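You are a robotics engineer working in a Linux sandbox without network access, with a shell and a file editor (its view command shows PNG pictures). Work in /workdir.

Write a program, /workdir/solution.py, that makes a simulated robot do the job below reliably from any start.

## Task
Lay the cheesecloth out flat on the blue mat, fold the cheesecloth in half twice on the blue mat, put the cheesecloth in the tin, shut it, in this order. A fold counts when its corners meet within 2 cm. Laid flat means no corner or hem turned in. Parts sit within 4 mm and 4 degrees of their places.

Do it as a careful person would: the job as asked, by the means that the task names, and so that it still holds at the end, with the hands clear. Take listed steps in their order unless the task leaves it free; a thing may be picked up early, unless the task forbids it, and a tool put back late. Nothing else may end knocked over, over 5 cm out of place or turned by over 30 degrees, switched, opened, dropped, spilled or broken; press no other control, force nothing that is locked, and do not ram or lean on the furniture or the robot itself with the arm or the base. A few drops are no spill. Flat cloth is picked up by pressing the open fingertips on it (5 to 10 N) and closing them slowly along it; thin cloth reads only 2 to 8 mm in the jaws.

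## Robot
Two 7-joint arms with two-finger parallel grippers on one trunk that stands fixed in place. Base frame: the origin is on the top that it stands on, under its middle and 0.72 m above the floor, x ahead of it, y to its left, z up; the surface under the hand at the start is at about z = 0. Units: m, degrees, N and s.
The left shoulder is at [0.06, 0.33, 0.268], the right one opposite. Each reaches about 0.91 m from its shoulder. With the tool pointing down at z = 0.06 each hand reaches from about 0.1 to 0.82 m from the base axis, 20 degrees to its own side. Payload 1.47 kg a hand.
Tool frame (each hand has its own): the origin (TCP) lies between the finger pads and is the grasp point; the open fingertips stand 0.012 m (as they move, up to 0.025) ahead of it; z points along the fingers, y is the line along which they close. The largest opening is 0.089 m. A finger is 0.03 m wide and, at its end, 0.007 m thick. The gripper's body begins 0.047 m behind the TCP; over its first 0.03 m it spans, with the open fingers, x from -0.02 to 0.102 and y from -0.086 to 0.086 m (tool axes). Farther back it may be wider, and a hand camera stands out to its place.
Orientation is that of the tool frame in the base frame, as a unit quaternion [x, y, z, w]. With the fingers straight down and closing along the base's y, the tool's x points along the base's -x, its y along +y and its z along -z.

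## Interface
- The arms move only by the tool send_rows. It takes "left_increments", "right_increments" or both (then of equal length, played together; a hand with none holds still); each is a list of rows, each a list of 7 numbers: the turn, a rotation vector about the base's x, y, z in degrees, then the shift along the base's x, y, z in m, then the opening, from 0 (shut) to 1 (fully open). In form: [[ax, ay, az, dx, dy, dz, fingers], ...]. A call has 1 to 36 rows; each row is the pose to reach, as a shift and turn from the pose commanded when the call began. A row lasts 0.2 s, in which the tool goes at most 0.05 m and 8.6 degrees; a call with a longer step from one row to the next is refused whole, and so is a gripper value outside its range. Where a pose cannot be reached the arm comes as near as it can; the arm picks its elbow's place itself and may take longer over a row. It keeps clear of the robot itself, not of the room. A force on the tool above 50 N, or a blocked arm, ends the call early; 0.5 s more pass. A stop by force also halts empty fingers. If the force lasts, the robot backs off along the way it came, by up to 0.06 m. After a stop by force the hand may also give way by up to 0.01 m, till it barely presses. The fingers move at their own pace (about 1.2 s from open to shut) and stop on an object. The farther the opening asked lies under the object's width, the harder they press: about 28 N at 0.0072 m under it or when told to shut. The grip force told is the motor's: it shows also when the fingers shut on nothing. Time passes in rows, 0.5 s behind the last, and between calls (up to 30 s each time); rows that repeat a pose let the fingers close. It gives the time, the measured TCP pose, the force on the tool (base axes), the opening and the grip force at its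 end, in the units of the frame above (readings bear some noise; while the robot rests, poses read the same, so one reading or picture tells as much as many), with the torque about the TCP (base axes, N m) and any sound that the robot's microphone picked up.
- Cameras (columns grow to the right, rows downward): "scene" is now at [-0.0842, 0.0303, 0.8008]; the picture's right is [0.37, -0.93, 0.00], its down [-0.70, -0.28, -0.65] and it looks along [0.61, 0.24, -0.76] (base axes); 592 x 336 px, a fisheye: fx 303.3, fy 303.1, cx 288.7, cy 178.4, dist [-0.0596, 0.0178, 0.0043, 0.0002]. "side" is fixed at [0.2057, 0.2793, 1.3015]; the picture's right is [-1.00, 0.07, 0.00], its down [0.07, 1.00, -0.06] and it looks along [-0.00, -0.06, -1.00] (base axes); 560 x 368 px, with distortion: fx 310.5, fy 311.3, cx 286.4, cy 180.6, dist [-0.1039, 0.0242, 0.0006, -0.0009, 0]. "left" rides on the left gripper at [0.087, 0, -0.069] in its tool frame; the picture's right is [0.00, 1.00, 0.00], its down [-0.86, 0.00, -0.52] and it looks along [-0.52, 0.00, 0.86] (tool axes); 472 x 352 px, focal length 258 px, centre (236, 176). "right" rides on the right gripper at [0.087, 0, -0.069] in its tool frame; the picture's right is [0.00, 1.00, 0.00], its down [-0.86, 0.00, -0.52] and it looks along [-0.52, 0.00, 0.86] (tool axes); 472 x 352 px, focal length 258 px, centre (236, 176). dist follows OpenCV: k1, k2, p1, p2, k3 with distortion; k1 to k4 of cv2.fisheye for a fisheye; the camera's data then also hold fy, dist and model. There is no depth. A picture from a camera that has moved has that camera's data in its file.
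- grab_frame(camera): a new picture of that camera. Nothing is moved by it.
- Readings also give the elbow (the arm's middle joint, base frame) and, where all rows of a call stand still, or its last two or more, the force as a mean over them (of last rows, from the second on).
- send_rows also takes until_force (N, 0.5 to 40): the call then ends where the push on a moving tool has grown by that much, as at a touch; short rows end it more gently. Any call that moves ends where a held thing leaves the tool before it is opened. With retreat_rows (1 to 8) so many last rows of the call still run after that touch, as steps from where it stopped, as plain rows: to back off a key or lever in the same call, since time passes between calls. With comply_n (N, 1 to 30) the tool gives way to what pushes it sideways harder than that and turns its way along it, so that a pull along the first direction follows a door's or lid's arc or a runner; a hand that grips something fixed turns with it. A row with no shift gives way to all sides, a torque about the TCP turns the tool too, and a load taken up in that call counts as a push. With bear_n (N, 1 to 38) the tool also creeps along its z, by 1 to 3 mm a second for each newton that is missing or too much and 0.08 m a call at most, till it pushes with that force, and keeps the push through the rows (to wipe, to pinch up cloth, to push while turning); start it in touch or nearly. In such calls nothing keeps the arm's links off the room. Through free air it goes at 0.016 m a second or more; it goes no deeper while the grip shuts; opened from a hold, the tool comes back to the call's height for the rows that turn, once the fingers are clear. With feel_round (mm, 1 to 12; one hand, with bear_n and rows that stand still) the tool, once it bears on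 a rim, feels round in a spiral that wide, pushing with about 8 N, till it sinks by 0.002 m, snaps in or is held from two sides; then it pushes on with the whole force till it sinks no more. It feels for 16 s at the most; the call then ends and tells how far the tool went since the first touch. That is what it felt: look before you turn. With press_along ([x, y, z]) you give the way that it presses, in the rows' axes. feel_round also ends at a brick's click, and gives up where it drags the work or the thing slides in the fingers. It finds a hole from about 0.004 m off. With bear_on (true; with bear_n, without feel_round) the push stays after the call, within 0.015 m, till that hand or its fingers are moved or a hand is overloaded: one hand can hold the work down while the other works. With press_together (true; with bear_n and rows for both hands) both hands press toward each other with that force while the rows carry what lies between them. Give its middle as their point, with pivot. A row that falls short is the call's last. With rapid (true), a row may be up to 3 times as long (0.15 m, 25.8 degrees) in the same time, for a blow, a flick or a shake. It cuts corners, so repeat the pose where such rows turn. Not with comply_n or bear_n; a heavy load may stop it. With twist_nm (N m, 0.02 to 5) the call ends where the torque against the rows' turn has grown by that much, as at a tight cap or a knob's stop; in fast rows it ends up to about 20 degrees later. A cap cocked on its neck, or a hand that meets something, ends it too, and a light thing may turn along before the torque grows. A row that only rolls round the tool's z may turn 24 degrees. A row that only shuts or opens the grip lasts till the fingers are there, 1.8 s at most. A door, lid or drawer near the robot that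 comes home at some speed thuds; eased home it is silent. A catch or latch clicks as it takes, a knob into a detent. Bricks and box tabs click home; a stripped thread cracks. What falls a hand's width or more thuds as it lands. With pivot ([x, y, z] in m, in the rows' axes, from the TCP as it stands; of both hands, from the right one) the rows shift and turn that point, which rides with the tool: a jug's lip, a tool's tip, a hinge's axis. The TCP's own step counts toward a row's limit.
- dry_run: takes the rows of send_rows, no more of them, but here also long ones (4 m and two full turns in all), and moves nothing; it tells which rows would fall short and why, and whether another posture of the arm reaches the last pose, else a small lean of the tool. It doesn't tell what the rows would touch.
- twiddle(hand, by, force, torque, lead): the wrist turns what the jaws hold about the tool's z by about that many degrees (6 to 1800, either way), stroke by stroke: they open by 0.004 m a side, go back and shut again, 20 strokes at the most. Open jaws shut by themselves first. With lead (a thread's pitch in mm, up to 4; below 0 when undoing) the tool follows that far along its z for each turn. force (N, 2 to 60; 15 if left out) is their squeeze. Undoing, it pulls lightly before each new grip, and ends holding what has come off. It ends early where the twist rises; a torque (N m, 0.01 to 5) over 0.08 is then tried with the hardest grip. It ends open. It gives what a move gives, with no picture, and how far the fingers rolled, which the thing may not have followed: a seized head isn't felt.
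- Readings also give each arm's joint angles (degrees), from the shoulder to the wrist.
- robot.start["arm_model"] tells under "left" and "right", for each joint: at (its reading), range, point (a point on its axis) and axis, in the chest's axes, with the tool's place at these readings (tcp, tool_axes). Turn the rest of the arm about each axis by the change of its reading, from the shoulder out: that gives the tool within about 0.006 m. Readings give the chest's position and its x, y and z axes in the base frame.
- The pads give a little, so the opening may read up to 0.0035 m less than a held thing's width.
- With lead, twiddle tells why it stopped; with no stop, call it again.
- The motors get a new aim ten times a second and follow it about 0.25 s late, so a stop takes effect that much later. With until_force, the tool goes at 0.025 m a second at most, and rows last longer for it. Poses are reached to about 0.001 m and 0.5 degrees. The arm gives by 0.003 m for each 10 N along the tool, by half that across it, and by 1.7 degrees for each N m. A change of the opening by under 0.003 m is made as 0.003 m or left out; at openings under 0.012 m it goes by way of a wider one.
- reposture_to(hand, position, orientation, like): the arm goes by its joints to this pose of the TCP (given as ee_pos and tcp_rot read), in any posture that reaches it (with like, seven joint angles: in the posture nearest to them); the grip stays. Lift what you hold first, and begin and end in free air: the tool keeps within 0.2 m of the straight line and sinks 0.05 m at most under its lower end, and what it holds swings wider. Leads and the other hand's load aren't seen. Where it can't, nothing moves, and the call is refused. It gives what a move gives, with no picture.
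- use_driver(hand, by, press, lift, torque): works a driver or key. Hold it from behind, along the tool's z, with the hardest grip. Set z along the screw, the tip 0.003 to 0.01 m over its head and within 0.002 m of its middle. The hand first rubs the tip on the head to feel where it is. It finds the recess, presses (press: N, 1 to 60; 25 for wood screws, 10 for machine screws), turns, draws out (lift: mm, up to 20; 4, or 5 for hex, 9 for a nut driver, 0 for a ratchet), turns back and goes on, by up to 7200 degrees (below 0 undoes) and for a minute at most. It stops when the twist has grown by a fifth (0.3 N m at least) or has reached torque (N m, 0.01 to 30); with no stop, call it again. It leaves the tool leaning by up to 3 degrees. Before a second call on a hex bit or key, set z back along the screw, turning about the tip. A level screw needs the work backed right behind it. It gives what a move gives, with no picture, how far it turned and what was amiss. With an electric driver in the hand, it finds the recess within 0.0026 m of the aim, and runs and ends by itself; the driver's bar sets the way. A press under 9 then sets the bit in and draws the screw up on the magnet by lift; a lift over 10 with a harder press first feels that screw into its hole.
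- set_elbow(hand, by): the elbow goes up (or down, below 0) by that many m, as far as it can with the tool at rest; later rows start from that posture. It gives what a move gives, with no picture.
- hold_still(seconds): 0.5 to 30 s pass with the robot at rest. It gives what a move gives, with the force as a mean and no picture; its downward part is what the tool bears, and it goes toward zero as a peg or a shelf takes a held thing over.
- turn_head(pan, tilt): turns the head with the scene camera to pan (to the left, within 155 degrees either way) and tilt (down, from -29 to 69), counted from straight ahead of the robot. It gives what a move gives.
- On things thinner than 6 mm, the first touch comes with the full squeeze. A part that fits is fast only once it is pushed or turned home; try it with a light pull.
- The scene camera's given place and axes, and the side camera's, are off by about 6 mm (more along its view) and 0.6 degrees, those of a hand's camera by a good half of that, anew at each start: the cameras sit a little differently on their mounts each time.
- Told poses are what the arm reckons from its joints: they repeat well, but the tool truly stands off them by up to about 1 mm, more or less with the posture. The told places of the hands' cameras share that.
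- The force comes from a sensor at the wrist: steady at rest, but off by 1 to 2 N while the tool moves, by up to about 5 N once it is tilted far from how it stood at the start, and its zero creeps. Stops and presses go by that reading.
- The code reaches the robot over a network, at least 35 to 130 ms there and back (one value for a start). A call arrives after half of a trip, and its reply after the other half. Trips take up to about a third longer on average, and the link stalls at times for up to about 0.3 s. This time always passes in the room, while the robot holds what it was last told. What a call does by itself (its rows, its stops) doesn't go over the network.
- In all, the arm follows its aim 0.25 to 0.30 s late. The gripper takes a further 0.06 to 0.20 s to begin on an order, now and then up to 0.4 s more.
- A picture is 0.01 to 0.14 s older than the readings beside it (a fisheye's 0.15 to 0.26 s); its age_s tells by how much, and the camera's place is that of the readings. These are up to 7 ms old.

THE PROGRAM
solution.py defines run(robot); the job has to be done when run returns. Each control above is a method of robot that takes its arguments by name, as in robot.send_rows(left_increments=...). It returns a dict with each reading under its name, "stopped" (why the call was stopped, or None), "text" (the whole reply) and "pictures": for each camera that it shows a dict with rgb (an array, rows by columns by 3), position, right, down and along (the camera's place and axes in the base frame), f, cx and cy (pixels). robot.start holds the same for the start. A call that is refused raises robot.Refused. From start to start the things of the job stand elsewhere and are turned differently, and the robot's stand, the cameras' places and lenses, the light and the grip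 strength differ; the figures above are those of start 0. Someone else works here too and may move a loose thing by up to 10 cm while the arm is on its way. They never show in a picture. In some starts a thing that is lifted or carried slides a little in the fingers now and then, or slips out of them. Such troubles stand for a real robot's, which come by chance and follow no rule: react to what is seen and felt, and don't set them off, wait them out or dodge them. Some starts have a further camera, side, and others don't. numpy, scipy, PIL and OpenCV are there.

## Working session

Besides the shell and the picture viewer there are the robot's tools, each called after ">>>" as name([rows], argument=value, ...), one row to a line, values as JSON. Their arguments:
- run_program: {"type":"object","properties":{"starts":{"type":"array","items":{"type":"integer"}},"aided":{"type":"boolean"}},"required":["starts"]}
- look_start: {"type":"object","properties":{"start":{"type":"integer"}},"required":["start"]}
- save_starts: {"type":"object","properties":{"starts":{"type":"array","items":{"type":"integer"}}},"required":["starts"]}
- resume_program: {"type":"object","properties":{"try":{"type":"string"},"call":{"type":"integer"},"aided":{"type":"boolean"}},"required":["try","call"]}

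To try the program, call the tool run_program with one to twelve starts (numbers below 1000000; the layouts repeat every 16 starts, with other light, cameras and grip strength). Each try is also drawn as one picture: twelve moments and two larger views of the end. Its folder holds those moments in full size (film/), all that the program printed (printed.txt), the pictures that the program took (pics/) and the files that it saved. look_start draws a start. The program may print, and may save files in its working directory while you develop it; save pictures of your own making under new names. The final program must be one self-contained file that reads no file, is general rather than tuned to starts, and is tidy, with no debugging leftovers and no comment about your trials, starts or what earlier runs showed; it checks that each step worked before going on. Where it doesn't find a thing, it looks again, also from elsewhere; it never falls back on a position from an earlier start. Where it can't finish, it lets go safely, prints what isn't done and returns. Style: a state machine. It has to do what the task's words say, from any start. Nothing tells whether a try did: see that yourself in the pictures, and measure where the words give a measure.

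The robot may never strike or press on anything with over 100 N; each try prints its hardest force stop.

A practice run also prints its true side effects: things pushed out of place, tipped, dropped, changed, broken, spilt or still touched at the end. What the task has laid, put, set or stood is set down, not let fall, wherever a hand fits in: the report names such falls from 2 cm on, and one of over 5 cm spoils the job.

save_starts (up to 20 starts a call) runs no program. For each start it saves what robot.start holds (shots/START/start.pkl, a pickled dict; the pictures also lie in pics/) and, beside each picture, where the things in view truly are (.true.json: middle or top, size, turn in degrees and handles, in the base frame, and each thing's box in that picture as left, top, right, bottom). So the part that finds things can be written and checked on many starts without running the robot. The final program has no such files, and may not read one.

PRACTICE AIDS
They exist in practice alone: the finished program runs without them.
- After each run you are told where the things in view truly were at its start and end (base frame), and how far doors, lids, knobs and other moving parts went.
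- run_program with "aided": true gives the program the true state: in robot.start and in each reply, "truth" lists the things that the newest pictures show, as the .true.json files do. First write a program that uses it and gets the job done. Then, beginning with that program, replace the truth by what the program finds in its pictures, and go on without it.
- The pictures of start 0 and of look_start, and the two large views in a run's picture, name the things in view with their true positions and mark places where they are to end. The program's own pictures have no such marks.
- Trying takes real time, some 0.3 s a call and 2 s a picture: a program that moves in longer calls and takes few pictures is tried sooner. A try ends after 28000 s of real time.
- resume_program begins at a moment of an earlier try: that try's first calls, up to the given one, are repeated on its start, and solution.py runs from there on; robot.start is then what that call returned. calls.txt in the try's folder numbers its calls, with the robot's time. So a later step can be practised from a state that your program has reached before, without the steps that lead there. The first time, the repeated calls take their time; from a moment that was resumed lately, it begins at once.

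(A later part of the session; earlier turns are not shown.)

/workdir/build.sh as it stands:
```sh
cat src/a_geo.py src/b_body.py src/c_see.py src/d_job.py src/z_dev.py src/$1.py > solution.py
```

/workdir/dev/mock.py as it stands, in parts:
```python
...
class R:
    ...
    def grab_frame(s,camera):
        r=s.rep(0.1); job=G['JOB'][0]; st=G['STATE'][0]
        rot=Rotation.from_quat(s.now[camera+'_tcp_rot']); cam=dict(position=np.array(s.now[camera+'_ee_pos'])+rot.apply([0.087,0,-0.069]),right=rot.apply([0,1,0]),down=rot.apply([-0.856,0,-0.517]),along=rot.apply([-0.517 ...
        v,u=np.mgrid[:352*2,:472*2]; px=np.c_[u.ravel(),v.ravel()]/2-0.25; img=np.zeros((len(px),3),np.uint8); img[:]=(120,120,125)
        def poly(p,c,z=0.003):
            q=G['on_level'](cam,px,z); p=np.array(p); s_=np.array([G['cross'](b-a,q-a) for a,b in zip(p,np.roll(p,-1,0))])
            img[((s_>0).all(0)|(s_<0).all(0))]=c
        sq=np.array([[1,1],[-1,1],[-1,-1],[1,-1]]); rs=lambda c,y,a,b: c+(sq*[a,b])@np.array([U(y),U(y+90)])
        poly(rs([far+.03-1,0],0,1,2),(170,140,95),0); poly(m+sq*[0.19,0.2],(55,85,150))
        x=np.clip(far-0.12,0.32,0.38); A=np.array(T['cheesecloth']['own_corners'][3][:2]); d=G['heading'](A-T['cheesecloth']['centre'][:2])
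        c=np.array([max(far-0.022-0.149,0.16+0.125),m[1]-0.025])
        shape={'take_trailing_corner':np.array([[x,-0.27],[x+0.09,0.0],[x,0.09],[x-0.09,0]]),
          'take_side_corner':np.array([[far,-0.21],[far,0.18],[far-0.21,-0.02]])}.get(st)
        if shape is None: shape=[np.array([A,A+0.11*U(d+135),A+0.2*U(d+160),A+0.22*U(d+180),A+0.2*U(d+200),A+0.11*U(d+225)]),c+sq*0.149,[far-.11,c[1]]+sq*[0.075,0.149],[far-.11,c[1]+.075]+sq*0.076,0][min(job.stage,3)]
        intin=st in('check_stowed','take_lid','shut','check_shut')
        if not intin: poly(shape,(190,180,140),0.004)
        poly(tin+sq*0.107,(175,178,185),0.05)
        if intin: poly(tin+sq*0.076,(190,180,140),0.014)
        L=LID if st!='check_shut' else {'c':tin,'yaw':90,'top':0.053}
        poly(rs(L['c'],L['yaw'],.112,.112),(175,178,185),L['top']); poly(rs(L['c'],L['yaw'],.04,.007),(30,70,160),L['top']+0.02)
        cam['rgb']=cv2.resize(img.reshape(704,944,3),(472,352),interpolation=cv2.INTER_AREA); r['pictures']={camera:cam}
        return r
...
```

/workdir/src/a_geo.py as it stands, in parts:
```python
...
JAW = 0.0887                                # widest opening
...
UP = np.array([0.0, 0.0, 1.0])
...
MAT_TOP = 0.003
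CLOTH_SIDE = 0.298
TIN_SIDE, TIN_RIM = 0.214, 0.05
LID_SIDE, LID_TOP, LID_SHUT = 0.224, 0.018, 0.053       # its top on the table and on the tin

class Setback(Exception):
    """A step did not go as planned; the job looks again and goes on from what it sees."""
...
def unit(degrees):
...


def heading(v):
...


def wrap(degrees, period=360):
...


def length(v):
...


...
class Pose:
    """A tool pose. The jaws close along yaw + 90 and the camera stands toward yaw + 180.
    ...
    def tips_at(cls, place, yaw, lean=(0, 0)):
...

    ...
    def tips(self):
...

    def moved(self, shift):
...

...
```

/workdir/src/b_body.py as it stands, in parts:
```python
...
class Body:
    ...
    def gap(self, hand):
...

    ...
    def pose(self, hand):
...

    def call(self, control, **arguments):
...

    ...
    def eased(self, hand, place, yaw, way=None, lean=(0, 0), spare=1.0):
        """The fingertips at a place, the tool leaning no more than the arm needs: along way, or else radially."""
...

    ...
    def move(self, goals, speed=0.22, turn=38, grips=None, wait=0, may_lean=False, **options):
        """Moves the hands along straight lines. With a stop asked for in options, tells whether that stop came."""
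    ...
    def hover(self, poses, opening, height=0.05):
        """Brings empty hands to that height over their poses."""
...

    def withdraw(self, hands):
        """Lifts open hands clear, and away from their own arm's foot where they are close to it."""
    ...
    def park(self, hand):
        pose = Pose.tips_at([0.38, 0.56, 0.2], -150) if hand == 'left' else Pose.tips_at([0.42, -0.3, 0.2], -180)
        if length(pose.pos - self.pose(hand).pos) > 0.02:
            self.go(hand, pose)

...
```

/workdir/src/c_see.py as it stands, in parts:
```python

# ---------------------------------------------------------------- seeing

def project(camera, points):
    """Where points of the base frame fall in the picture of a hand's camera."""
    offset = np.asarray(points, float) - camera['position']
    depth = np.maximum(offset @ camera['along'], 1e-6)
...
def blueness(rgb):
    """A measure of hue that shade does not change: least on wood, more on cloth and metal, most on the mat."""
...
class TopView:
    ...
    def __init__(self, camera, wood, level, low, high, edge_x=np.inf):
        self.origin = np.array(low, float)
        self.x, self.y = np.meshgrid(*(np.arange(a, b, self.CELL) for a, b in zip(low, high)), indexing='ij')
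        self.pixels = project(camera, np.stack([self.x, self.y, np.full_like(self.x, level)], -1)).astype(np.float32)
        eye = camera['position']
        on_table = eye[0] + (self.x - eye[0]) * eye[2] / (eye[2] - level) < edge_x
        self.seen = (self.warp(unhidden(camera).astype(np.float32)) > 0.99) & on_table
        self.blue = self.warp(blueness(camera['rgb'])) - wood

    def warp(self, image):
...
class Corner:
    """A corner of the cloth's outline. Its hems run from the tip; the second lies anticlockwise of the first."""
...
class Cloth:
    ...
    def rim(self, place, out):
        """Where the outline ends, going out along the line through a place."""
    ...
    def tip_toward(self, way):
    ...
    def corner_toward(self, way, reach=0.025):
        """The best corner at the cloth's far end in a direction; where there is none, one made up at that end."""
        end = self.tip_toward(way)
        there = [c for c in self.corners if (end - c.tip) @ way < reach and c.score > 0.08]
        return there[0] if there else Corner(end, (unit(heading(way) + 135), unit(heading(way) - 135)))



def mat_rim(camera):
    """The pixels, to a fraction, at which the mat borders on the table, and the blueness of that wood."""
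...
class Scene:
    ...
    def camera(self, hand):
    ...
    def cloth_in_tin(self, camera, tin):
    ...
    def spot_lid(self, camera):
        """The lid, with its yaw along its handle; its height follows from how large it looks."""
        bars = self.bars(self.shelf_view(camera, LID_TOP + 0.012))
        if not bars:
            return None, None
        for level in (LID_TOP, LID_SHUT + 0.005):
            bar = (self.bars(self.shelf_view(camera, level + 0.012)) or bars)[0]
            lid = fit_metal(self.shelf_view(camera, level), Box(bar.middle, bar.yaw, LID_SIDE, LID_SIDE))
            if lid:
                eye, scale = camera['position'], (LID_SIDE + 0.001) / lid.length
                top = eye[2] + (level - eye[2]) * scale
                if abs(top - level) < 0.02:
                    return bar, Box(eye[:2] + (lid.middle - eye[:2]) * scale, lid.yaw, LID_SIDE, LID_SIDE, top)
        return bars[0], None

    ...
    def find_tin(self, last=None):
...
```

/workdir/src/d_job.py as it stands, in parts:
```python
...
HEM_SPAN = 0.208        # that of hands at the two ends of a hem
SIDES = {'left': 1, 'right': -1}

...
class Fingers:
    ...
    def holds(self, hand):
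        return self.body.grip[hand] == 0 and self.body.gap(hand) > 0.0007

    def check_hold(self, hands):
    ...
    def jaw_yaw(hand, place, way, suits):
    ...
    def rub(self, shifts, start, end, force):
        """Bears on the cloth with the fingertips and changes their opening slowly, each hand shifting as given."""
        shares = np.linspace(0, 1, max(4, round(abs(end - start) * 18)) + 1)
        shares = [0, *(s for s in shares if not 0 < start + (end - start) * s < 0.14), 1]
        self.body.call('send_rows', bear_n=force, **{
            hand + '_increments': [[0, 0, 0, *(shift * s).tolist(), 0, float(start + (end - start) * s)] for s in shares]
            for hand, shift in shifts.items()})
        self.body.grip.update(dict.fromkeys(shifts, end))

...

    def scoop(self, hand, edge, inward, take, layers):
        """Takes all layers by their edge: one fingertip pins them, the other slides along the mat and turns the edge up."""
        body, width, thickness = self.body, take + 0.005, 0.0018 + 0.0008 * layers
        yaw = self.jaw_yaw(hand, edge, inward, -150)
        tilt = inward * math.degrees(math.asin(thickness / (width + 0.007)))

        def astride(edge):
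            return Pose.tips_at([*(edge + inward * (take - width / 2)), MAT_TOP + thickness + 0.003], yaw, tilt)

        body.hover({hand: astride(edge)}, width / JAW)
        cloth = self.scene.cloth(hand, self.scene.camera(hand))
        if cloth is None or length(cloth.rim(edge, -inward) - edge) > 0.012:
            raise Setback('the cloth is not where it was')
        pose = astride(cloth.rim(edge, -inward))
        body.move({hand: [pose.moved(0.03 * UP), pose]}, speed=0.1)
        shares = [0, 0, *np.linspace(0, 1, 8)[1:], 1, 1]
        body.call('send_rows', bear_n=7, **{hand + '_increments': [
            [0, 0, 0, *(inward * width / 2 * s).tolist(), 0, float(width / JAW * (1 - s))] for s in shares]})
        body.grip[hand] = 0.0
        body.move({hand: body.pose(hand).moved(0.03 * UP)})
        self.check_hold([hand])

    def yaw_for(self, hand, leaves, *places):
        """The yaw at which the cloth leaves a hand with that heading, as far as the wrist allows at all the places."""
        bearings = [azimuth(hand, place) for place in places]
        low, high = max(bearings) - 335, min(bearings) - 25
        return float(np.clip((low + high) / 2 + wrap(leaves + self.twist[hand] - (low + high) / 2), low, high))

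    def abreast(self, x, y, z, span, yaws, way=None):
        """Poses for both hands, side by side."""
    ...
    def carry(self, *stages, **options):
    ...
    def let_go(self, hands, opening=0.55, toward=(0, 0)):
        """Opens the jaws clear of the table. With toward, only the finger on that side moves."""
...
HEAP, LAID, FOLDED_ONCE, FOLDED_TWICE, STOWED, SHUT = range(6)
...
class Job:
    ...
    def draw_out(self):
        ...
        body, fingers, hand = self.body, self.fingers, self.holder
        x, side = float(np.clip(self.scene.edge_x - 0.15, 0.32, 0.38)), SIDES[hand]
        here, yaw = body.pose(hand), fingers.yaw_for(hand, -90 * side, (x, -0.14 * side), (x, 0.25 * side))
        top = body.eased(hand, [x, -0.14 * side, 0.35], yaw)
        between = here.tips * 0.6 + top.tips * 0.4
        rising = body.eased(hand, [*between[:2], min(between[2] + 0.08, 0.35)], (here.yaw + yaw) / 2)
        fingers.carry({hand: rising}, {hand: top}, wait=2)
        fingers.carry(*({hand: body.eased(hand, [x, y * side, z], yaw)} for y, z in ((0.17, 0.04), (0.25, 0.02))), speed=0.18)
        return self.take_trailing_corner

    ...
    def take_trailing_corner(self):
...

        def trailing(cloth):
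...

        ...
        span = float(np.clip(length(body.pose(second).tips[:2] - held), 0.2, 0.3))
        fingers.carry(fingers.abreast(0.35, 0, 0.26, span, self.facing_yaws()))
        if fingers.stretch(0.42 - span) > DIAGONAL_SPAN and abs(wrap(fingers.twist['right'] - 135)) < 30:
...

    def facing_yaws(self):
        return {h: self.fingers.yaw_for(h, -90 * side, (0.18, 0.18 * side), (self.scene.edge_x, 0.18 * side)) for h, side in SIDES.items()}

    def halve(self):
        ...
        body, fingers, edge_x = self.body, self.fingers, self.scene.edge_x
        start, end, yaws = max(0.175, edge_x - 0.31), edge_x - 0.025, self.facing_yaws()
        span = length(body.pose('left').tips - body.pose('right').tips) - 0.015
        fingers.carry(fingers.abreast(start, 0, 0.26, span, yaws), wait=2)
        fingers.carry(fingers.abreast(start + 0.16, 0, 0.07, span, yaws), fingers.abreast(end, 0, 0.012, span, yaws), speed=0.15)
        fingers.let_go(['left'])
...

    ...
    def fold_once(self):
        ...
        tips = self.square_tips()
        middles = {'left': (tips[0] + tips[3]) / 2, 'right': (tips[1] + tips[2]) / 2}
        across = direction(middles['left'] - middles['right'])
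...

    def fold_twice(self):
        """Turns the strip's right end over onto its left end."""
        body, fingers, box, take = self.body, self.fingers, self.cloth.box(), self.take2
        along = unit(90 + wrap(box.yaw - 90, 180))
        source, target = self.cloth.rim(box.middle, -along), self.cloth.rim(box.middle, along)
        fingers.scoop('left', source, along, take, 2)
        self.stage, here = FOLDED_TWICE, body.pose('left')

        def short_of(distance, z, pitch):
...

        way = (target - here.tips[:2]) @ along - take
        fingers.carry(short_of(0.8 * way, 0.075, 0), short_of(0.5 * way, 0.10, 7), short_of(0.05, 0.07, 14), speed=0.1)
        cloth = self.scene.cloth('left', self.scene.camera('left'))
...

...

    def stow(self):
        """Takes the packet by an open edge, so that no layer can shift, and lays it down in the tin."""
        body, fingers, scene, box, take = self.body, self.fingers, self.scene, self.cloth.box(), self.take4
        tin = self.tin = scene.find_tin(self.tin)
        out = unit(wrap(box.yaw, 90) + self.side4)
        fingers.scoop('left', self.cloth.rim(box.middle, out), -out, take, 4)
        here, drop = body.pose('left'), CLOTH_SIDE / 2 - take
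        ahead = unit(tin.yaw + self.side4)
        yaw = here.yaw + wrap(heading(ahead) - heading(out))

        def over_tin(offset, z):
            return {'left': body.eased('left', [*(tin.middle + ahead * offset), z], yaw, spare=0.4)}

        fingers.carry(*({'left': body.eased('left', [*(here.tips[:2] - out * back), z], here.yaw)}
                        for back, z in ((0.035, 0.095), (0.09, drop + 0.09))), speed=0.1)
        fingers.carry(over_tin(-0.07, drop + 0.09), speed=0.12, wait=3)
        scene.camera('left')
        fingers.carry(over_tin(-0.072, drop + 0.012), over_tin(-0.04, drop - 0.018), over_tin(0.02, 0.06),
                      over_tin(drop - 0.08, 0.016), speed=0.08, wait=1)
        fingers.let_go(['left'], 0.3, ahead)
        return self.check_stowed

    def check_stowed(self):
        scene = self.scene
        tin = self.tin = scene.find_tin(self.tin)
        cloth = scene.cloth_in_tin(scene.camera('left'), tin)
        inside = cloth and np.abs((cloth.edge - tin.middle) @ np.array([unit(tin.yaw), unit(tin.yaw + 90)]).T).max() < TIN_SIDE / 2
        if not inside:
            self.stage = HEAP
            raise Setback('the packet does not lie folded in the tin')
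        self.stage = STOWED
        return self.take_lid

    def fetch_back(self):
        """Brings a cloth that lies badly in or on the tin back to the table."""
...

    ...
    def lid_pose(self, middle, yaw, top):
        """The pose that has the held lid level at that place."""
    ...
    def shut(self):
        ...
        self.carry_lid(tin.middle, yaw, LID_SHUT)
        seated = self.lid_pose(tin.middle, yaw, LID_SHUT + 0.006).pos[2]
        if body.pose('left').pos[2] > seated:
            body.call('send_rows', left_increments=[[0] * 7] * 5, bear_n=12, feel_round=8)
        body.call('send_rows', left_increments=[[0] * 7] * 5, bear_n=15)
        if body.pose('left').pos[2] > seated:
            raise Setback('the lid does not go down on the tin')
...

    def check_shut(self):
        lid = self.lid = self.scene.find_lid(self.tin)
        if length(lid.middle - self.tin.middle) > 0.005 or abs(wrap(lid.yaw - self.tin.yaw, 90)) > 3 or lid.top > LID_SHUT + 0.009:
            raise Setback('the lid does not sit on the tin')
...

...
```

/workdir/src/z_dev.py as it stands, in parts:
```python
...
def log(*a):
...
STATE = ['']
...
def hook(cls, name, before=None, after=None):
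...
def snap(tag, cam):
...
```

View /tmp/a.png

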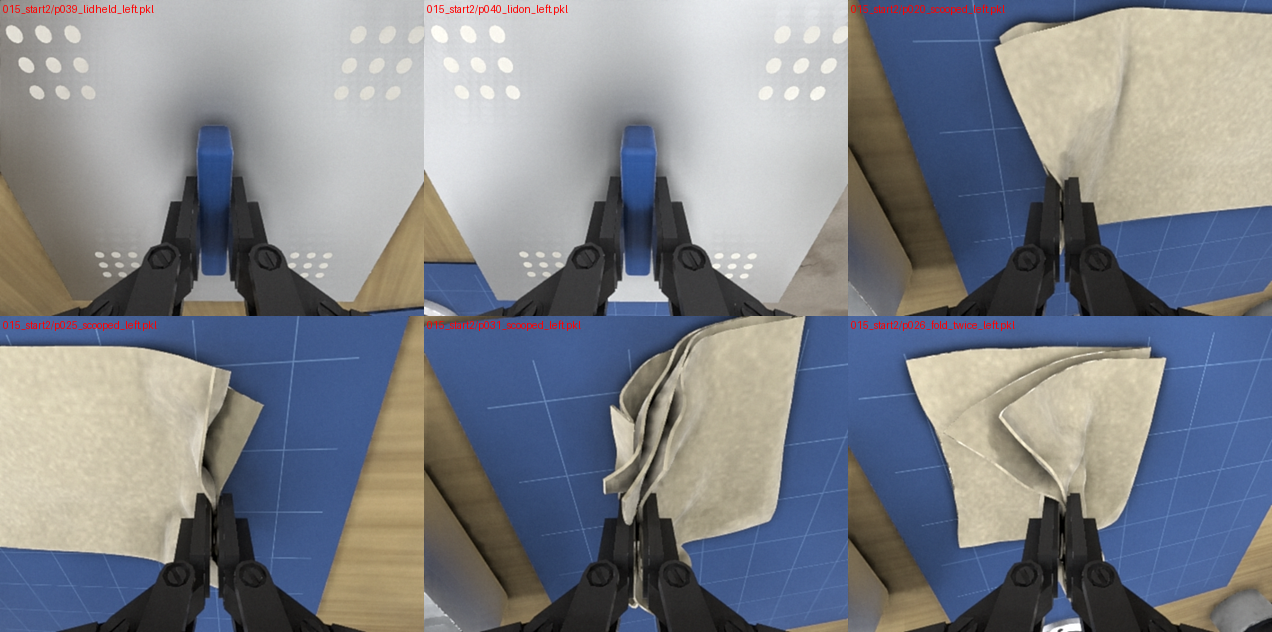

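```bash
cd /workdir; cp -r src /tmp/src_015; python3 - <<'E'
import re
def sub(f,a,b):
    s=open(f).read(); assert s.count(a)==1,(f,a,s.count(a)); open(f,'w').write(s.replace(a,b))
G,B,C,D='src/a_geo.py','src/b_body.py','src/c_see.py','src/d_job.py'
sub(G,"TIN_SIDE, TIN_RIM = 0.214, 0.05","TIN_SIDE, TIN_RIM = 0.216, 0.05")
sub(G,"0.224, 0.018, 0.053 ","0.224, 0.019, 0.056 ")
sub(B,"Pose.tips_at([0.42, -0.3, 0.2], -180)","Pose.tips_at([0.40, -0.42, 0.2], -180)")
sub(C,"""        self.blue = self.warp(blueness(camera['rgb'])) - wood
""","""        blue = blueness(camera['rgb']) - wood
        glaring_cloth = (camera['rgb'][..., 0] > 244) & (blue < min(METAL_BLUE, -wood) - 0.03)
        self.blue = self.warp(np.where(glaring_cloth, np.minimum(blue, CLOTH_BLUE), blue))
""")
sub(C,"""# ---------------------------------------------------------------- seeing
""","""# ---------------------------------------------------------------- seeing

CLOTH_BLUE, METAL_BLUE = 0.2, 0.36          # how much bluer than the wood they are

""")
sub(C,"""        return there[0] if there else Corner(end, (unit(heading(way) + 135), unit(heading(way) - 135)))



""","""        return there[0] if there else Corner(end, (unit(heading(way) + 135), unit(heading(way) - 135)))


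""")
sub(C,"for level in (LID_TOP, LID_SHUT + 0.005):","for level in (LID_TOP, LID_SHUT):")
sub(D,"self.body.gap(hand) > 0.0007","self.body.gap(hand) > 0.0012")
s=open(D).read()
a=s.index("    def scoop("); b=s.index("    def yaw_for(")
s=s[:a]+'''    def scoop(self, hand, edge, inward, take, tilt):
        """Takes all layers by their edge: one fingertip pins them, the other slides along the mat and turns the edge up."""
        body, scene, width = self.body, self.scene, take + 0.006
        yaw = self.jaw_yaw(hand, edge, inward, -150)

        def astride(edge):
            return Pose.tips_at([*(edge + inward * (take - width / 2)), MAT_TOP + 0.007], yaw, inward * tilt)

        body.hover({hand: astride(edge)}, width / JAW)
        cloth = scene.cloth(hand, scene.camera(hand))
        if cloth is None or length(cloth.rim(edge, -inward) - edge) > 0.012:
            raise Setback('the cloth is not where it was')
        edge = cloth.rim(edge, -inward)
        body.move({hand: [astride(edge).moved(0.03 * UP), astride(edge)]}, speed=0.1)
        self.rub({hand: inward * width / 2}, width / JAW, 0.0, 14)
        down = body.pose(hand)
        body.move({hand: [down.moved(0.025 * UP), down.moved(np.r_[inward * 0.04, 0.07])]}, speed=0.1)
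        self.check_hold([hand])
        cloth = scene.cloth(hand, scene.camera(hand))
        if cloth and (cloth.tip_toward(-inward) - edge) @ inward < LEFT_LYING:
            body.move({hand: [down.moved(0.025 * UP), down.moved(0.003 * UP)]}, speed=0.1)
            self.rub({hand: -inward * width / 2}, 0.0, width / JAW, 4)
            body.withdraw([hand])
            raise Setback('a layer was left lying')

'''+s[b:]
open(D,'w').write(s)
sub(D,'''        shares = np.linspace(0, 1, max(4, round(abs(end - start) * 18)) + 1)
        shares = [0, *(s for s in shares if not 0 < start + (end - start) * s < 0.14), 1]
''','''        shares = np.linspace(0, 1, max(4, round(abs(end - start) * 18)) + 1)
        shares = [0, *(s for s in shares if not 0 < start + (end - start) * s < 0.14), 1]
''')
sub(D,"SIDES = {","LEFT_LYING = 0.004\nSTRIP_TAKE, PACKET_TAKE = 0.027, 0.032      # how much of the folded cloth's edge the jaws take in\nSIDES = {")
# draw out
sub(D,'''        x, side = float(np.clip(self.scene.edge_x - 0.15, 0.32, 0.38)), SIDES[hand]
        here, yaw = body.pose(hand), fingers.yaw_for(hand, -90 * side, (x, -0.14 * side), (x, 0.25 * side))
        top = body.eased(hand, [x, -0.14 * side, 0.35], yaw)
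''','''        x, side = float(np.clip(self.scene.edge_x - 0.15, 0.32, 0.38)), SIDES[hand]
        end = self.scene.mat_low[1] + (0.32 if hand == 'left' else -0.28)
        start = end - 0.48 * side
        here, yaw = body.pose(hand), fingers.yaw_for(hand, -90 * side, (x, start), (x, end))
        top = body.eased(hand, [x, start, 0.36], yaw)
''')
sub(D,'''body.eased(hand, [x, y * side, z], yaw)} for y, z in ((0.17, 0.04), (0.25, 0.02))), speed=0.18)''',
'''body.eased(hand, [x, y, z], yaw)} for y, z in ((start + 0.33 * side, 0.05), (end, 0.025))), speed=0.18)''')
sub(D,"fingers.carry(fingers.abreast(0.35, 0, 0.26, span, self.facing_yaws()))","fingers.carry(fingers.abreast(0.35, self.aside(), 0.26, span, self.facing_yaws()))")
sub(D,'''    def facing_yaws(self):
        return {h: self.fingers.yaw_for(h, -90 * side, (0.18, 0.18 * side), (self.scene.edge_x, 0.18 * side)) for h, side in SIDES.items()}
''','''    def aside(self):
        """The y at which the triangle is laid, its side corner clear of the mat's rim."""
        return min(0.0, self.scene.mat_low[1] - 0.03)

    def facing_yaws(self):
        return {h: self.fingers.yaw_for(h, -90 * side, *((x, self.aside() + 0.18 * side) for x in (0.18, self.scene.edge_x)))
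                for h, side in SIDES.items()}
''')
sub(D,'''        start, end, yaws = max(0.175, edge_x - 0.31), edge_x - 0.025, self.facing_yaws()
''','''        start, end, y, yaws = max(0.175, edge_x - 0.31), edge_x - 0.025, self.aside(), self.facing_yaws()
''')
sub(D,"fingers.abreast(start, 0, 0.26, span, yaws)","fingers.abreast(start, y, 0.26, span, yaws)")
sub(D,"fingers.abreast(start + 0.16, 0, 0.07, span, yaws), fingers.abreast(end, 0, 0.012, span, yaws)","fingers.abreast(start + 0.16, y, 0.07, span, yaws), fingers.abreast(end, y, 0.012, span, yaws)")
# fold 1 bias
sub(D,"middles = {'left': (tips[0] + tips[3]) / 2, 'right': (tips[1] + tips[2]) / 2}","middles = {'left': (tips[0] + tips[3]) / 2 + 0.0025 * ahead, 'right': (tips[1] + tips[2]) / 2 + 0.0025 * ahead}")
# fold 2
sub(D,"self.cloth.box(), self.take2","self.cloth.box(), STRIP_TAKE")
sub(D,"fingers.scoop('left', source, along, take, 2)","fingers.scoop('left', source, along, take, 3.5)")
sub(D,"fingers.carry(short_of(0.8 * way, 0.075, 0), short_of(0.5 * way, 0.10, 7), short_of(0.05, 0.07, 14), speed=0.1)","fingers.carry(short_of(0.6 * way, 0.10, 7), short_of(0.05, 0.07, 14), speed=0.1)")
s=open(D).read()
a=s.index("    def stow("); b=s.index("    def fetch_back(")
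s=s[:a]+'''    def stow(self):
        """Takes the packet by its open left edge, so that no layer can shift, and lays it down in the tin."""
        body, fingers, scene, box = self.body, self.fingers, self.scene, self.cloth.box()
        tin = self.tin = scene.find_tin(self.tin)
        out, drop = unit(wrap(box.yaw, 90) + 90), CLOTH_SIDE / 2 - PACKET_TAKE
        fingers.scoop('left', self.cloth.rim(box.middle, out), -out, PACKET_TAKE, 6)
        here = body.pose('left')

        def over_tin(offset, z):
            ahead = unit(tin.yaw + 90)
            return {'left': body.eased('left', [*(tin.middle + ahead * offset), z], here.yaw + wrap(heading(ahead) - heading(out)), spare=0.4)}

        fingers.carry({'left': body.eased('left', [*(here.tips[:2] - out * 0.05), drop + 0.09], here.yaw)}, speed=0.1)
        fingers.carry(over_tin(-0.07, drop + 0.09), speed=0.12, wait=3)
        scene.camera('left')
        fingers.carry(over_tin(-0.072, drop + 0.012), over_tin(-0.04, drop - 0.018), over_tin(0.02, 0.06),
                      over_tin(drop - 0.075, 0.016), speed=0.08, wait=1)
        fingers.let_go(['left'], 0.3, unit(tin.yaw + 90))
        return self.check_stowed

    def check_stowed(self):
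        scene = self.scene
        tin = self.tin = scene.find_tin(self.tin)
        cloth = scene.cloth_in_tin(scene.camera('left'), tin)
        inside = cloth and np.abs((cloth.edge - tin.middle) @ np.array([unit(tin.yaw), unit(tin.yaw + 90)]).T).max() < TIN_SIDE / 2
        if not inside:
            self.stage = HEAP
            raise Setback('the packet does not lie folded in the tin')
        self.stage = STOWED
        return self.take_lid

'''+s[b:]
open(D,'w').write(s)
sub(D,'''        seated = self.lid_pose(tin.middle, yaw, LID_SHUT + 0.006).pos[2]
        if body.pose('left').pos[2] > seated:
            body.call('send_rows', left_increments=[[0] * 7] * 5, bear_n=12, feel_round=8)
        body.call('send_rows', left_increments=[[0] * 7] * 5, bear_n=15)
''','''        seated = self.lid_pose(tin.middle, yaw, LID_SHUT + 0.004).pos[2]
        if body.pose('left').pos[2] > seated:
            body.call('send_rows', left_increments=[[0] * 7] * 5, bear_n=12, feel_round=8)
''')
sub(D,"lid.top > LID_SHUT + 0.009","lid.top > LID_SHUT + 0.006")
E
cat > src/x4.py <<'E'

def setup(job):
    job.MOST_SETBACKS = 4
hook(Fingers, 'let_go', before=lambda s, hands, *a: STATE[0] in ('fold_twice', 'stow') and snap('land', 'left'))
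hook(Job, 'carry_lid', before=lambda s, *a: snap('lidheld', 'left'), after=lambda s, r, *a: (log('     lid touch', s.body.pose('left').tips, s.lid_hold), snap('lidon', 'left')))
hook(Job, 'let_lid_go', before=lambda s, *a: log('     lid let go', s.body.pose('left').tips))
E
sed -i "s/^hook(Fingers, 'scoop'.*/hook(Fingers, 'scoop', after=lambda s, r, h, *a: log('     scoop', s.body.gap(h)))/" src/z_dev.py
sh build.sh x4; time (seq 0 15 | xargs -P2 -I{} sh -c 'python3 dev/mock.py {} 2>&1 | tr "\n" " " | cut -c1-300; echo')
```

```text
fold_twice: a layer was left lying fold_twice: a layer was left lying fold_twice: a layer was left lying fold_twice: a layer was left lying Not done: fold it again, put it in the tin, shut the tin ['give_up'] 30 

fold_twice: a layer was left lying fold_twice: a layer was left lying fold_twice: a layer was left lying fold_twice: a layer was left lying Not done: fold it again, put it in the tin, shut the tin ['give_up'] 32 

fold_twice: a layer was left lying fold_twice: a layer was left lying fold_twice: a layer was left lying fold_twice: a layer was left lying Not done: fold it again, put it in the tin, shut the tin ['give_up'] 24 

fold_twice: a layer was left lying fold_twice: a layer was left lying fold_twice: a layer was left lying fold_twice: a layer was left lying Not done: fold it again, put it in the tin, shut the tin ['give_up'] 30 

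fold_twice: a layer was left lying fold_twice: a layer was left lying fold_twice: a layer was left lying fold_twice: a layer was left lying Not done: fold it again, put it in the tin, shut the tin ['give_up'] 23 

fold_twice: a layer was left lying fold_twice: a layer was left lying fold_twice: a layer was left lying fold_twice: a layer was left lying Not done: fold it again, put it in the tin, shut the tin ['give_up'] 27 

fold_twice: a layer was left lying fold_twice: a layer was left lying fold_twice: a layer was left lying fold_twice: a layer was left lying Not done: fold it again, put it in the tin, shut the tin ['give_up'] 26 

fold_twice: a layer was left lying fold_twice: a layer was left lying fold_twice: a layer was left lying fold_twice: a layer was left lying Not done: fold it again, put it in the tin, shut the tin ['give_up'] 23 

fold_twice: a layer was left lying fold_twice: a layer was left lying fold_twice: a layer was left lying fold_twice: a layer was left lying Not done: fold it again, put it in the tin, shut the tin ['give_up'] 24 

fold_twice: a layer was left lying fold_twice: a layer was left lying fold_twice: a layer was left lying fold_twice: a layer was left lying Not done: fold it again, put it in the tin, shut the tin ['give_up'] 22 

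fold_twice: a layer was left lying fold_twice: a layer was left lying fold_twice: a layer was left lying fold_twice: a layer was left lying Not done: fold it again, put it in the tin, shut the tin ['give_up'] 24 

fold_twice: a layer was left lying fold_twice: a layer was left lying fold_twice: a layer was left lying fold_twice: a layer was left lying Not done: fold it again, put it in the tin, shut the tin ['give_up'] 27 

fold_twice: a layer was left lying fold_twice: a layer was left lying fold_twice: a layer was left lying fold_twice: a layer was left lying Not done: fold it again, put it in the tin, shut the tin ['give_up'] 34 

fold_twice: a layer was left lying fold_twice: a layer was left lying fold_twice: a layer was left lying fold_twice: a layer was left lying Not done: fold it again, put it in the tin, shut the tin ['give_up'] 24 

fold_twice: a layer was left lying fold_twice: a layer was left lying fold_twice: a layer was left lying fold_twice: a layer was left lying Not done: fold it again, put it in the tin, shut the tin ['give_up'] 21 

fold_twice: a layer was left lying fold_twice: a layer was left lying fold_twice: a layer was left lying fold_twice: a layer was left lying Not done: fold it again, put it in the tin, shut the tin ['give_up'] 24 

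real	3m33.571s
user	6m49.388s
sys	0m8.709s
```

```bash
cd /workdir; python3 - <<'E'
def sub(f,a,b):
    s=open(f).read(); assert s.count(a)==1,(f,a,s.count(a)); open(f,'w').write(s.replace(a,b))
sub('dev/mock.py',"if not intin: poly(","if not intin and not (st in('fold_twice','stow') and s.now['left_finger_gap']<0.01): poly(")
sub('src/d_job.py',"shares = [0, *(s for s in shares if not 0 < start + (end - start) * s < 0.14), 1]","shares = [0, 0, *(s for s in shares if not 0 < start + (end - start) * s < 0.14), 1]")
E
sh build.sh x4; time (echo 1 6 13 14 | xargs -n1 -P2 sh -c 'python3 dev/mock.py $0 2>&1 | tr "\n" " " | cut -c1-300; echo')
```

```text
The cloth lies folded in the shut tin. ['check_shut'] 30 

The cloth lies folded in the shut tin. ['check_shut'] 39 

The cloth lies folded in the shut tin. ['check_shut'] 31 

The cloth lies folded in the shut tin. ['check_shut'] 27 

real	1m7.142s
user	2m8.894s
sys	0m2.512s
```

>>> run_program(starts=[104,105,106,107,108,109,110,111,112,113,101,102], aided=true)

```text
start 104: the program ran to its end; ended at 267 s after 143 calls; force stops 0; side effects: none; picture: runs/018_start104/film.png
truly, at the start (base frame, m): cheesecloth middle [0.25, -0.138, 0.018], its own corners [[0.164, -0.156, 0.007], [0.151, -0.079, 0.001], [0.219, -0.029, 0.001], [0.396, -0.193, 0.001]], 36% lying open; blue mat top [0.275, 0.25, 0.003], turned 90.0 degrees; tin top [0.352, 0.59, 0.004], turned 90.0 degrees; tin lid middle [0.004, 0.611, 0.02], turned -128.0 degrees; tin middle [0.352, 0.59, 0.025], turned 90.0 degrees
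truly, at the end (base frame, m): cheesecloth middle [0.345, 0.588, 0.013], its own corners [[0.414, 0.626, 0.005], [0.424, 0.642, 0.005], [0.431, 0.641, 0.006], [0.424, 0.619, 0.011]], 24% lying open; blue mat top [0.275, 0.25, 0.003], turned 90.0 degrees; tin top [0.352, 0.59, 0.004], turned 90.0 degrees; tin lid middle [0.353, 0.588, 0.058], turned -90.0 degrees; tin middle [0.352, 0.59, 0.025], turned 90.0 degrees
stow: a layer was left lying
The cloth lies folded in the shut tin.
['check_shut'] 655

start 105: the program ran to its end; ended at 266 s after 147 calls; force stops 0; side effects: none; picture: runs/018_start105/film.png
truly, at the start (base frame, m): cheesecloth middle [0.343, -0.253, 0.016], its own corners [[0.255, -0.277, 0.005], [0.249, -0.187, 0.001], [0.302, -0.149, 0.001], [0.474, -0.271, 0.004]], 32% lying open; blue mat top [0.325, 0.2, 0.003], turned 90.0 degrees; tin top [0.402, 0.54, 0.004], turned 90.0 degrees; tin lid middle [0.083, 0.559, 0.02], turned -63.0 degrees
truly, at the end (base frame, m): cheesecloth middle [0.407, 0.538, 0.012], its own corners [[0.485, 0.549, 0.005], [0.467, 0.603, 0.005], [0.478, 0.604, 0.005], [0.484, 0.593, 0.006]], 24% lying open; blue mat top [0.325, 0.2, 0.003], turned 90.0 degrees; tin top [0.402, 0.54, 0.004], turned 90.0 degrees; tin lid middle [0.404, 0.542, 0.058], turned -90.0 degrees; tin middle [0.402, 0.54, 0.025], turned 90.0 degrees
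fold_twice: a layer was left lying
The cloth lies folded in the shut tin.
['check_shut'] 612

start 106: the program ran to its end; ended at 441 s after 212 calls; force stops 0; side effects: none; picture: runs/018_start106/film.png
truly, at the start (base frame, m): cheesecloth middle [0.292, -0.133, 0.017], its own corners [[0.2, -0.157, 0.004], [0.229, -0.065, 0.001], [0.253, -0.032, 0.001], [0.439, -0.182, 0.002]], 38% lying open; blue mat top [0.325, 0.2, 0.003], turned 90.0 degrees; tin top [0.402, 0.54, 0.004], turned 90.0 degrees; tin lid middle [0.108, 0.567, 0.02], turned 120.0 degrees
truly, at the end (base frame, m): cheesecloth middle [0.387, 0.529, 0.018], its own corners [[0.384, 0.574, 0.005], [0.349, 0.548, 0.005], [0.46, 0.548, 0.007], [0.478, 0.573, 0.008]], 22% lying open; blue mat top [0.325, 0.2, 0.003], turned 90.0 degrees; tin top [0.402, 0.54, 0.004], turned 90.0 degrees; tin lid middle [0.402, 0.541, 0.058], turned 90.0 degrees; tin middle [0.402, 0.54, 0.025], turned 90.0 degrees
assess: the cloth does not lie as it should
The cloth lies folded in the shut tin.
['check_shut'] 1194

start 107: the program ran to its end; ended at 443 s after 192 calls; force stops 0; side effects: none; picture: runs/018_start107/film.png
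truly, at the start (base frame, m): cheesecloth middle [0.279, -0.228, 0.017], its own corners [[0.194, -0.245, 0.01], [0.187, -0.164, 0.001], [0.253, -0.112, 0.001], [0.379, -0.243, 0.001]], 28% lying open; blue mat top [0.325, 0.2, 0.003], turned 90.0 degrees; tin top [0.402, 0.54, 0.004], turned 90.0 degrees; tin lid middle [0.105, 0.593, 0.02], turned 138.0 degrees
truly, at the end (base frame, m): cheesecloth middle [0.316, 0.198, 0.007], its own corners [[0.201, 0.053, 0.012], [0.156, 0.29, 0.004], [0.427, 0.367, 0.007], [0.462, 0.094, 0.02]], 85% lying open; blue mat top [0.325, 0.2, 0.003], turned 90.0 degrees; tin top [0.402, 0.54, 0.004], turned 90.0 degrees; tin lid middle [0.105, 0.593, 0.02], turned 138.0 degrees; tin middle [0.402, 0.54, 0.025], turned 90.0 degrees
assess: the cloth does not lie as it should
take_trailing_corner: the corner was missed
assess: the cloth does not lie as it should
assess: the cloth does not lie as it should
Not done: lay the cloth out flat, fold it once, fold it again, put it in the tin, shut the tin
['give_up'] 1336

start 108: the program ran to its end; ended at 330 s after 150 calls; force stops 0; side effects: none; picture: runs/018_start108/film.png
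truly, at the start (base frame, m): cheesecloth middle [0.169, -0.117, 0.016], its own corners [[0.076, -0.124, 0.002], [0.077, -0.037, 0.001], [0.181, 0.001, 0.001], [0.295, -0.201, 0.002]], 35% lying open; blue mat top [0.225, 0.25, 0.003], turned 90.0 degrees; tin top [0.302, 0.59, 0.004], turned 90.0 degrees; tin lid middle [0.034, 0.649, 0.02], turned 82.0 degrees; tin middle [0.302, 0.59, 0.025], turned 90.0 degrees
truly, at the end (base frame, m): cheesecloth middle [0.267, 0.212, 0.005], its own corners [[0.367, 0.045, 0.015], [0.111, 0.105, 0.027], [0.148, 0.376, 0.004], [0.44, 0.325, 0.001]], 95% lying open; blue mat top [0.225, 0.25, 0.003], turned 90.0 degrees; tin top [0.302, 0.59, 0.004], turned 90.0 degrees; tin lid middle [0.034, 0.649, 0.02], turned 82.0 degrees; tin middle [0.302, 0.59, 0.025], turned 90.0 degrees
assess: the cloth does not lie as it should
smooth: the right hand fell short of [0.12 0.11 0.08]
smooth: the right hand fell short of [0.11 0.11 0.08]
assess: the cloth does not lie as it should
Not done: lay the cloth out flat, fold it once, fold it again, put it in the tin, shut the tin
['give_up'] 958

start 109: the program ran to its end; ended at 272 s after 148 calls; force stops 0; side effects: none; picture: runs/018_start109/film.png
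truly, at the start (base frame, m): cheesecloth middle [0.237, -0.185, 0.018], its own corners [[0.155, -0.244, 0.003], [0.156, -0.139, 0.001], [0.166, -0.095, 0.001], [0.389, -0.193, 0.002]], 36% lying open; blue mat top [0.275, 0.15, 0.003], turned 90.0 degrees; tin top [0.352, 0.49, 0.004], turned 90.0 degrees; tin lid middle [0.044, 0.563, 0.02], turned 48.0 degrees
truly, at the end (base frame, m): cheesecloth middle [0.352, 0.486, 0.011], its own corners [[0.413, 0.544, 0.005], [0.428, 0.549, 0.005], [0.427, 0.554, 0.006], [0.432, 0.531, 0.006]], 26% lying open; blue mat top [0.275, 0.15, 0.003], turned 90.0 degrees; tin top [0.352, 0.49, 0.004], turned 90.0 degrees; tin lid middle [0.353, 0.489, 0.058], turned 90.0 degrees; tin middle [0.352, 0.49, 0.025], turned 90.0 degrees
stow: a layer was left lying
The cloth lies folded in the shut tin.
['check_shut'] 648

start 110: the program ran to its end; ended at 313 s after 193 calls; force stops 0; side effects: none; picture: runs/018_start110/film.png
truly, at the start (base frame, m): cheesecloth middle [0.354, -0.195, 0.018], its own corners [[0.251, -0.19, 0.001], [0.313, -0.118, 0.001], [0.398, -0.07, 0.008], [0.459, -0.304, 0.002]], 37% lying open; blue mat top [0.325, 0.15, 0.003], turned 90.0 degrees; tin top [0.402, 0.49, 0.004], turned 90.0 degrees; tin lid middle [0.092, 0.561, 0.02], turned -90.0 degrees
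truly, at the end (base frame, m): cheesecloth middle [0.41, 0.489, 0.008], its own corners [[0.463, 0.562, 0.005], [0.476, 0.565, 0.005], [0.477, 0.567, 0.006], [0.412, 0.487, 0.009]], 26% lying open; blue mat top [0.325, 0.15, 0.003], turned 90.0 degrees; tin top [0.402, 0.49, 0.004], turned 90.0 degrees; tin lid middle [0.404, 0.489, 0.058], turned -90.0 degrees; tin middle [0.402, 0.49, 0.025], turned 90.0 degrees
stow: a layer was left lying
take_lid: the handle was missed
check_shut: the lid is not in sight
check_stowed: the tin is not in sight
Not done: shut the tin
['give_up'] 752

start 111: the program ran to its end; ended at 682 s after 297 calls; force stops 0; side effects: none; picture: runs/018_start111/film.png
truly, at the start (base frame, m): cheesecloth middle [0.226, -0.141, 0.019], its own corners [[0.14, -0.136, 0.003], [0.178, -0.038, 0.001], [0.241, -0.032, 0.001], [0.311, -0.211, 0.001]], 27% lying open; blue mat top [0.275, 0.25, 0.003], turned 90.0 degrees; tin top [0.352, 0.59, 0.004], turned 90.0 degrees; tin lid middle [0.039, 0.626, 0.02], turned -162.0 degrees; tin middle [0.352, 0.59, 0.025], turned 90.0 degrees
truly, at the end (base frame, m): cheesecloth middle [0.279, 0.226, 0.005], its own corners [[0.131, 0.077, 0.004], [0.401, 0.101, 0.015], [0.427, 0.376, 0.004], [0.146, 0.356, 0.012]], 97% lying open; blue mat top [0.275, 0.25, 0.003], turned 90.0 degrees; tin top [0.352, 0.59, 0.004], turned 90.0 degrees; tin lid middle [0.039, 0.626, 0.02], turned -162.0 degrees; tin middle [0.352, 0.59, 0.025], turned 90.0 degrees
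assess: the cloth does not lie as it should
lay: the hands do not hold the ends of one hem
assess: the cloth does not lie as it should
smooth: the right hand fell short of [0.14 0.09 0.08]
Not done: fold it once, fold it again, put it in the tin, shut the tin
['give_up'] 1853

start 112: the program ran to its end; ended at 241 s after 117 calls; force stops 0; side effects: none; picture: runs/018_start112/film.png
truly, at the start (base frame, m): cheesecloth middle [0.357, -0.159, 0.017], its own corners [[0.275, -0.187, 0.003], [0.284, -0.099, 0.001], [0.316, -0.063, 0.001], [0.497, -0.163, 0.002]], 32% lying open; blue mat top [0.325, 0.2, 0.003], turned 90.0 degrees; tin top [0.402, 0.54, 0.004], turned 90.0 degrees; tin lid middle [0.073, 0.624, 0.02], turned 43.0 degrees
truly, at the end (base frame, m): cheesecloth middle [0.351, 0.242, 0.015], its own corners [[0.379, 0.22, 0.004], [0.392, 0.22, 0.004], [0.45, 0.263, 0.006], [0.422, 0.242, 0.007]], 24% lying open; blue mat top [0.325, 0.2, 0.003], turned 90.0 degrees; tin top [0.402, 0.54, 0.004], turned 90.0 degrees; tin lid middle [0.073, 0.624, 0.02], turned 43.0 degrees; tin middle [0.402, 0.54, 0.025], turned 90.0 degrees
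assess: the cloth does not lie as it should
take_trailing_corner: the hands would come too near each other
recover: the hands would come too near each other
recover: the hands would come too near each other
give_up: the hands would come too near each other
Not done: lay the cloth out flat, fold it once, fold it again, put it in the tin, shut the tin
['give_up'] 619

start 113: the program ran to its end; ended at 312 s after 171 calls; force stops 0; side effects: none; picture: runs/018_start113/film.png
truly, at the start (base frame, m): cheesecloth middle [0.208, -0.137, 0.018], its own corners [[0.127, -0.19, 0.001], [0.116, -0.099, 0.001], [0.158, -0.024, 0.002], [0.363, -0.167, 0.001]], 37% lying open; blue mat top [0.225, 0.25, 0.003], turned 90.0 degrees; tin top [0.302, 0.59, 0.004], turned 90.0 degrees; tin lid middle [0.008, 0.719, 0.02], turned -37.0 degrees; tin middle [0.302, 0.59, 0.025], turned 90.0 degrees
truly, at the end (base frame, m): cheesecloth middle [0.308, 0.586, 0.009], its own corners [[0.365, 0.664, 0.005], [0.384, 0.655, 0.005], [0.38, 0.657, 0.013], [0.299, 0.546, 0.011]], 26% lying open; blue mat top [0.225, 0.25, 0.003], turned 90.0 degrees; tin top [0.302, 0.59, 0.004], turned 90.0 degrees; tin lid middle [0.303, 0.592, 0.058], turned -90.0 degrees; tin middle [0.302, 0.59, 0.025], turned 90.0 degrees
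stow: a layer was left lying
stow: a layer was left lying
The cloth lies folded in the shut tin.
['check_shut'] 846

start 101: the program ran to its end; ended at 550 s after 232 calls; force stops 0; side effects: none; picture: runs/018_start101/film.png
truly, at the start (base frame, m): cheesecloth middle [0.374, -0.121, 0.015], its own corners [[0.289, -0.142, 0.009], [0.271, -0.061, 0.001], [0.341, -0.014, 0.001], [0.516, -0.133, 0.012]], 34% lying open; blue mat top [0.325, 0.25, 0.003], turned 90.0 degrees; tin top [0.402, 0.59, 0.004], turned 90.0 degrees; tin lid middle [0.088, 0.622, 0.02], turned 164.0 degrees
truly, at the end (base frame, m): cheesecloth middle [0.334, 0.24, 0.005], its own corners [[0.461, 0.407, 0.004], [0.491, 0.113, 0.004], [0.204, 0.074, 0.006], [0.197, 0.341, 0.016]], 98% lying open; blue mat top [0.325, 0.25, 0.003], turned 90.0 degrees; tin top [0.402, 0.59, 0.004], turned 90.0 degrees; tin lid middle [0.088, 0.622, 0.02], turned 164.0 degrees; tin middle [0.402, 0.59, 0.025], turned 90.0 degrees
assess: the cloth does not lie as it should
take_trailing_corner: stopped in row 1 (left hand): the held thing left the tool; the commanded pose is now the measured one
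assess: the cloth does not lie as it should
assess: the cloth does not lie as it should
Not done: lay the cloth out flat, fold it once, fold it again, put it in the tin, shut the tin
['give_up'] 1420

start 102: the program ran to its end; ended at 310 s after 160 calls; force stops 0; side effects: none; picture: runs/018_start102/film.png
truly, at the start (base frame, m): cheesecloth middle [0.391, -0.155, 0.019], its own corners [[0.297, -0.158, 0.002], [0.332, -0.068, 0.001], [0.385, -0.034, 0.001], [0.516, -0.242, 0.001]], 36% lying open; blue mat top [0.325, 0.2, 0.003], turned 90.0 degrees; tin top [0.402, 0.54, 0.004], turned 90.0 degrees; tin lid middle [0.097, 0.535, 0.02], turned 104.0 degrees
truly, at the end (base frame, m): cheesecloth middle [0.414, 0.516, 0.016], its own corners [[0.485, 0.6, 0.005], [0.481, 0.591, 0.009], [0.513, 0.434, 0.053], [0.485, 0.593, 0.005]], 32% lying open; blue mat top [0.325, 0.2, 0.003], turned 90.0 degrees; tin top [0.402, 0.54, 0.004], turned 90.0 degrees; tin lid middle [0.097, 0.535, 0.02], turned 104.0 degrees; tin middle [0.402, 0.54, 0.025], turned 90.0 degrees; handle bar middle [0.31, -0.9, 0.007], turned 94.0 degrees
stow: a layer was left lying
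check_stowed: the packet does not lie folded in the tin
take_heap: the heap was missed
take_heap: the heap was missed
Not done: lay the cloth out flat, fold it once, fold it again, put it in the tin, shut the tin
['give_up'] 747
```

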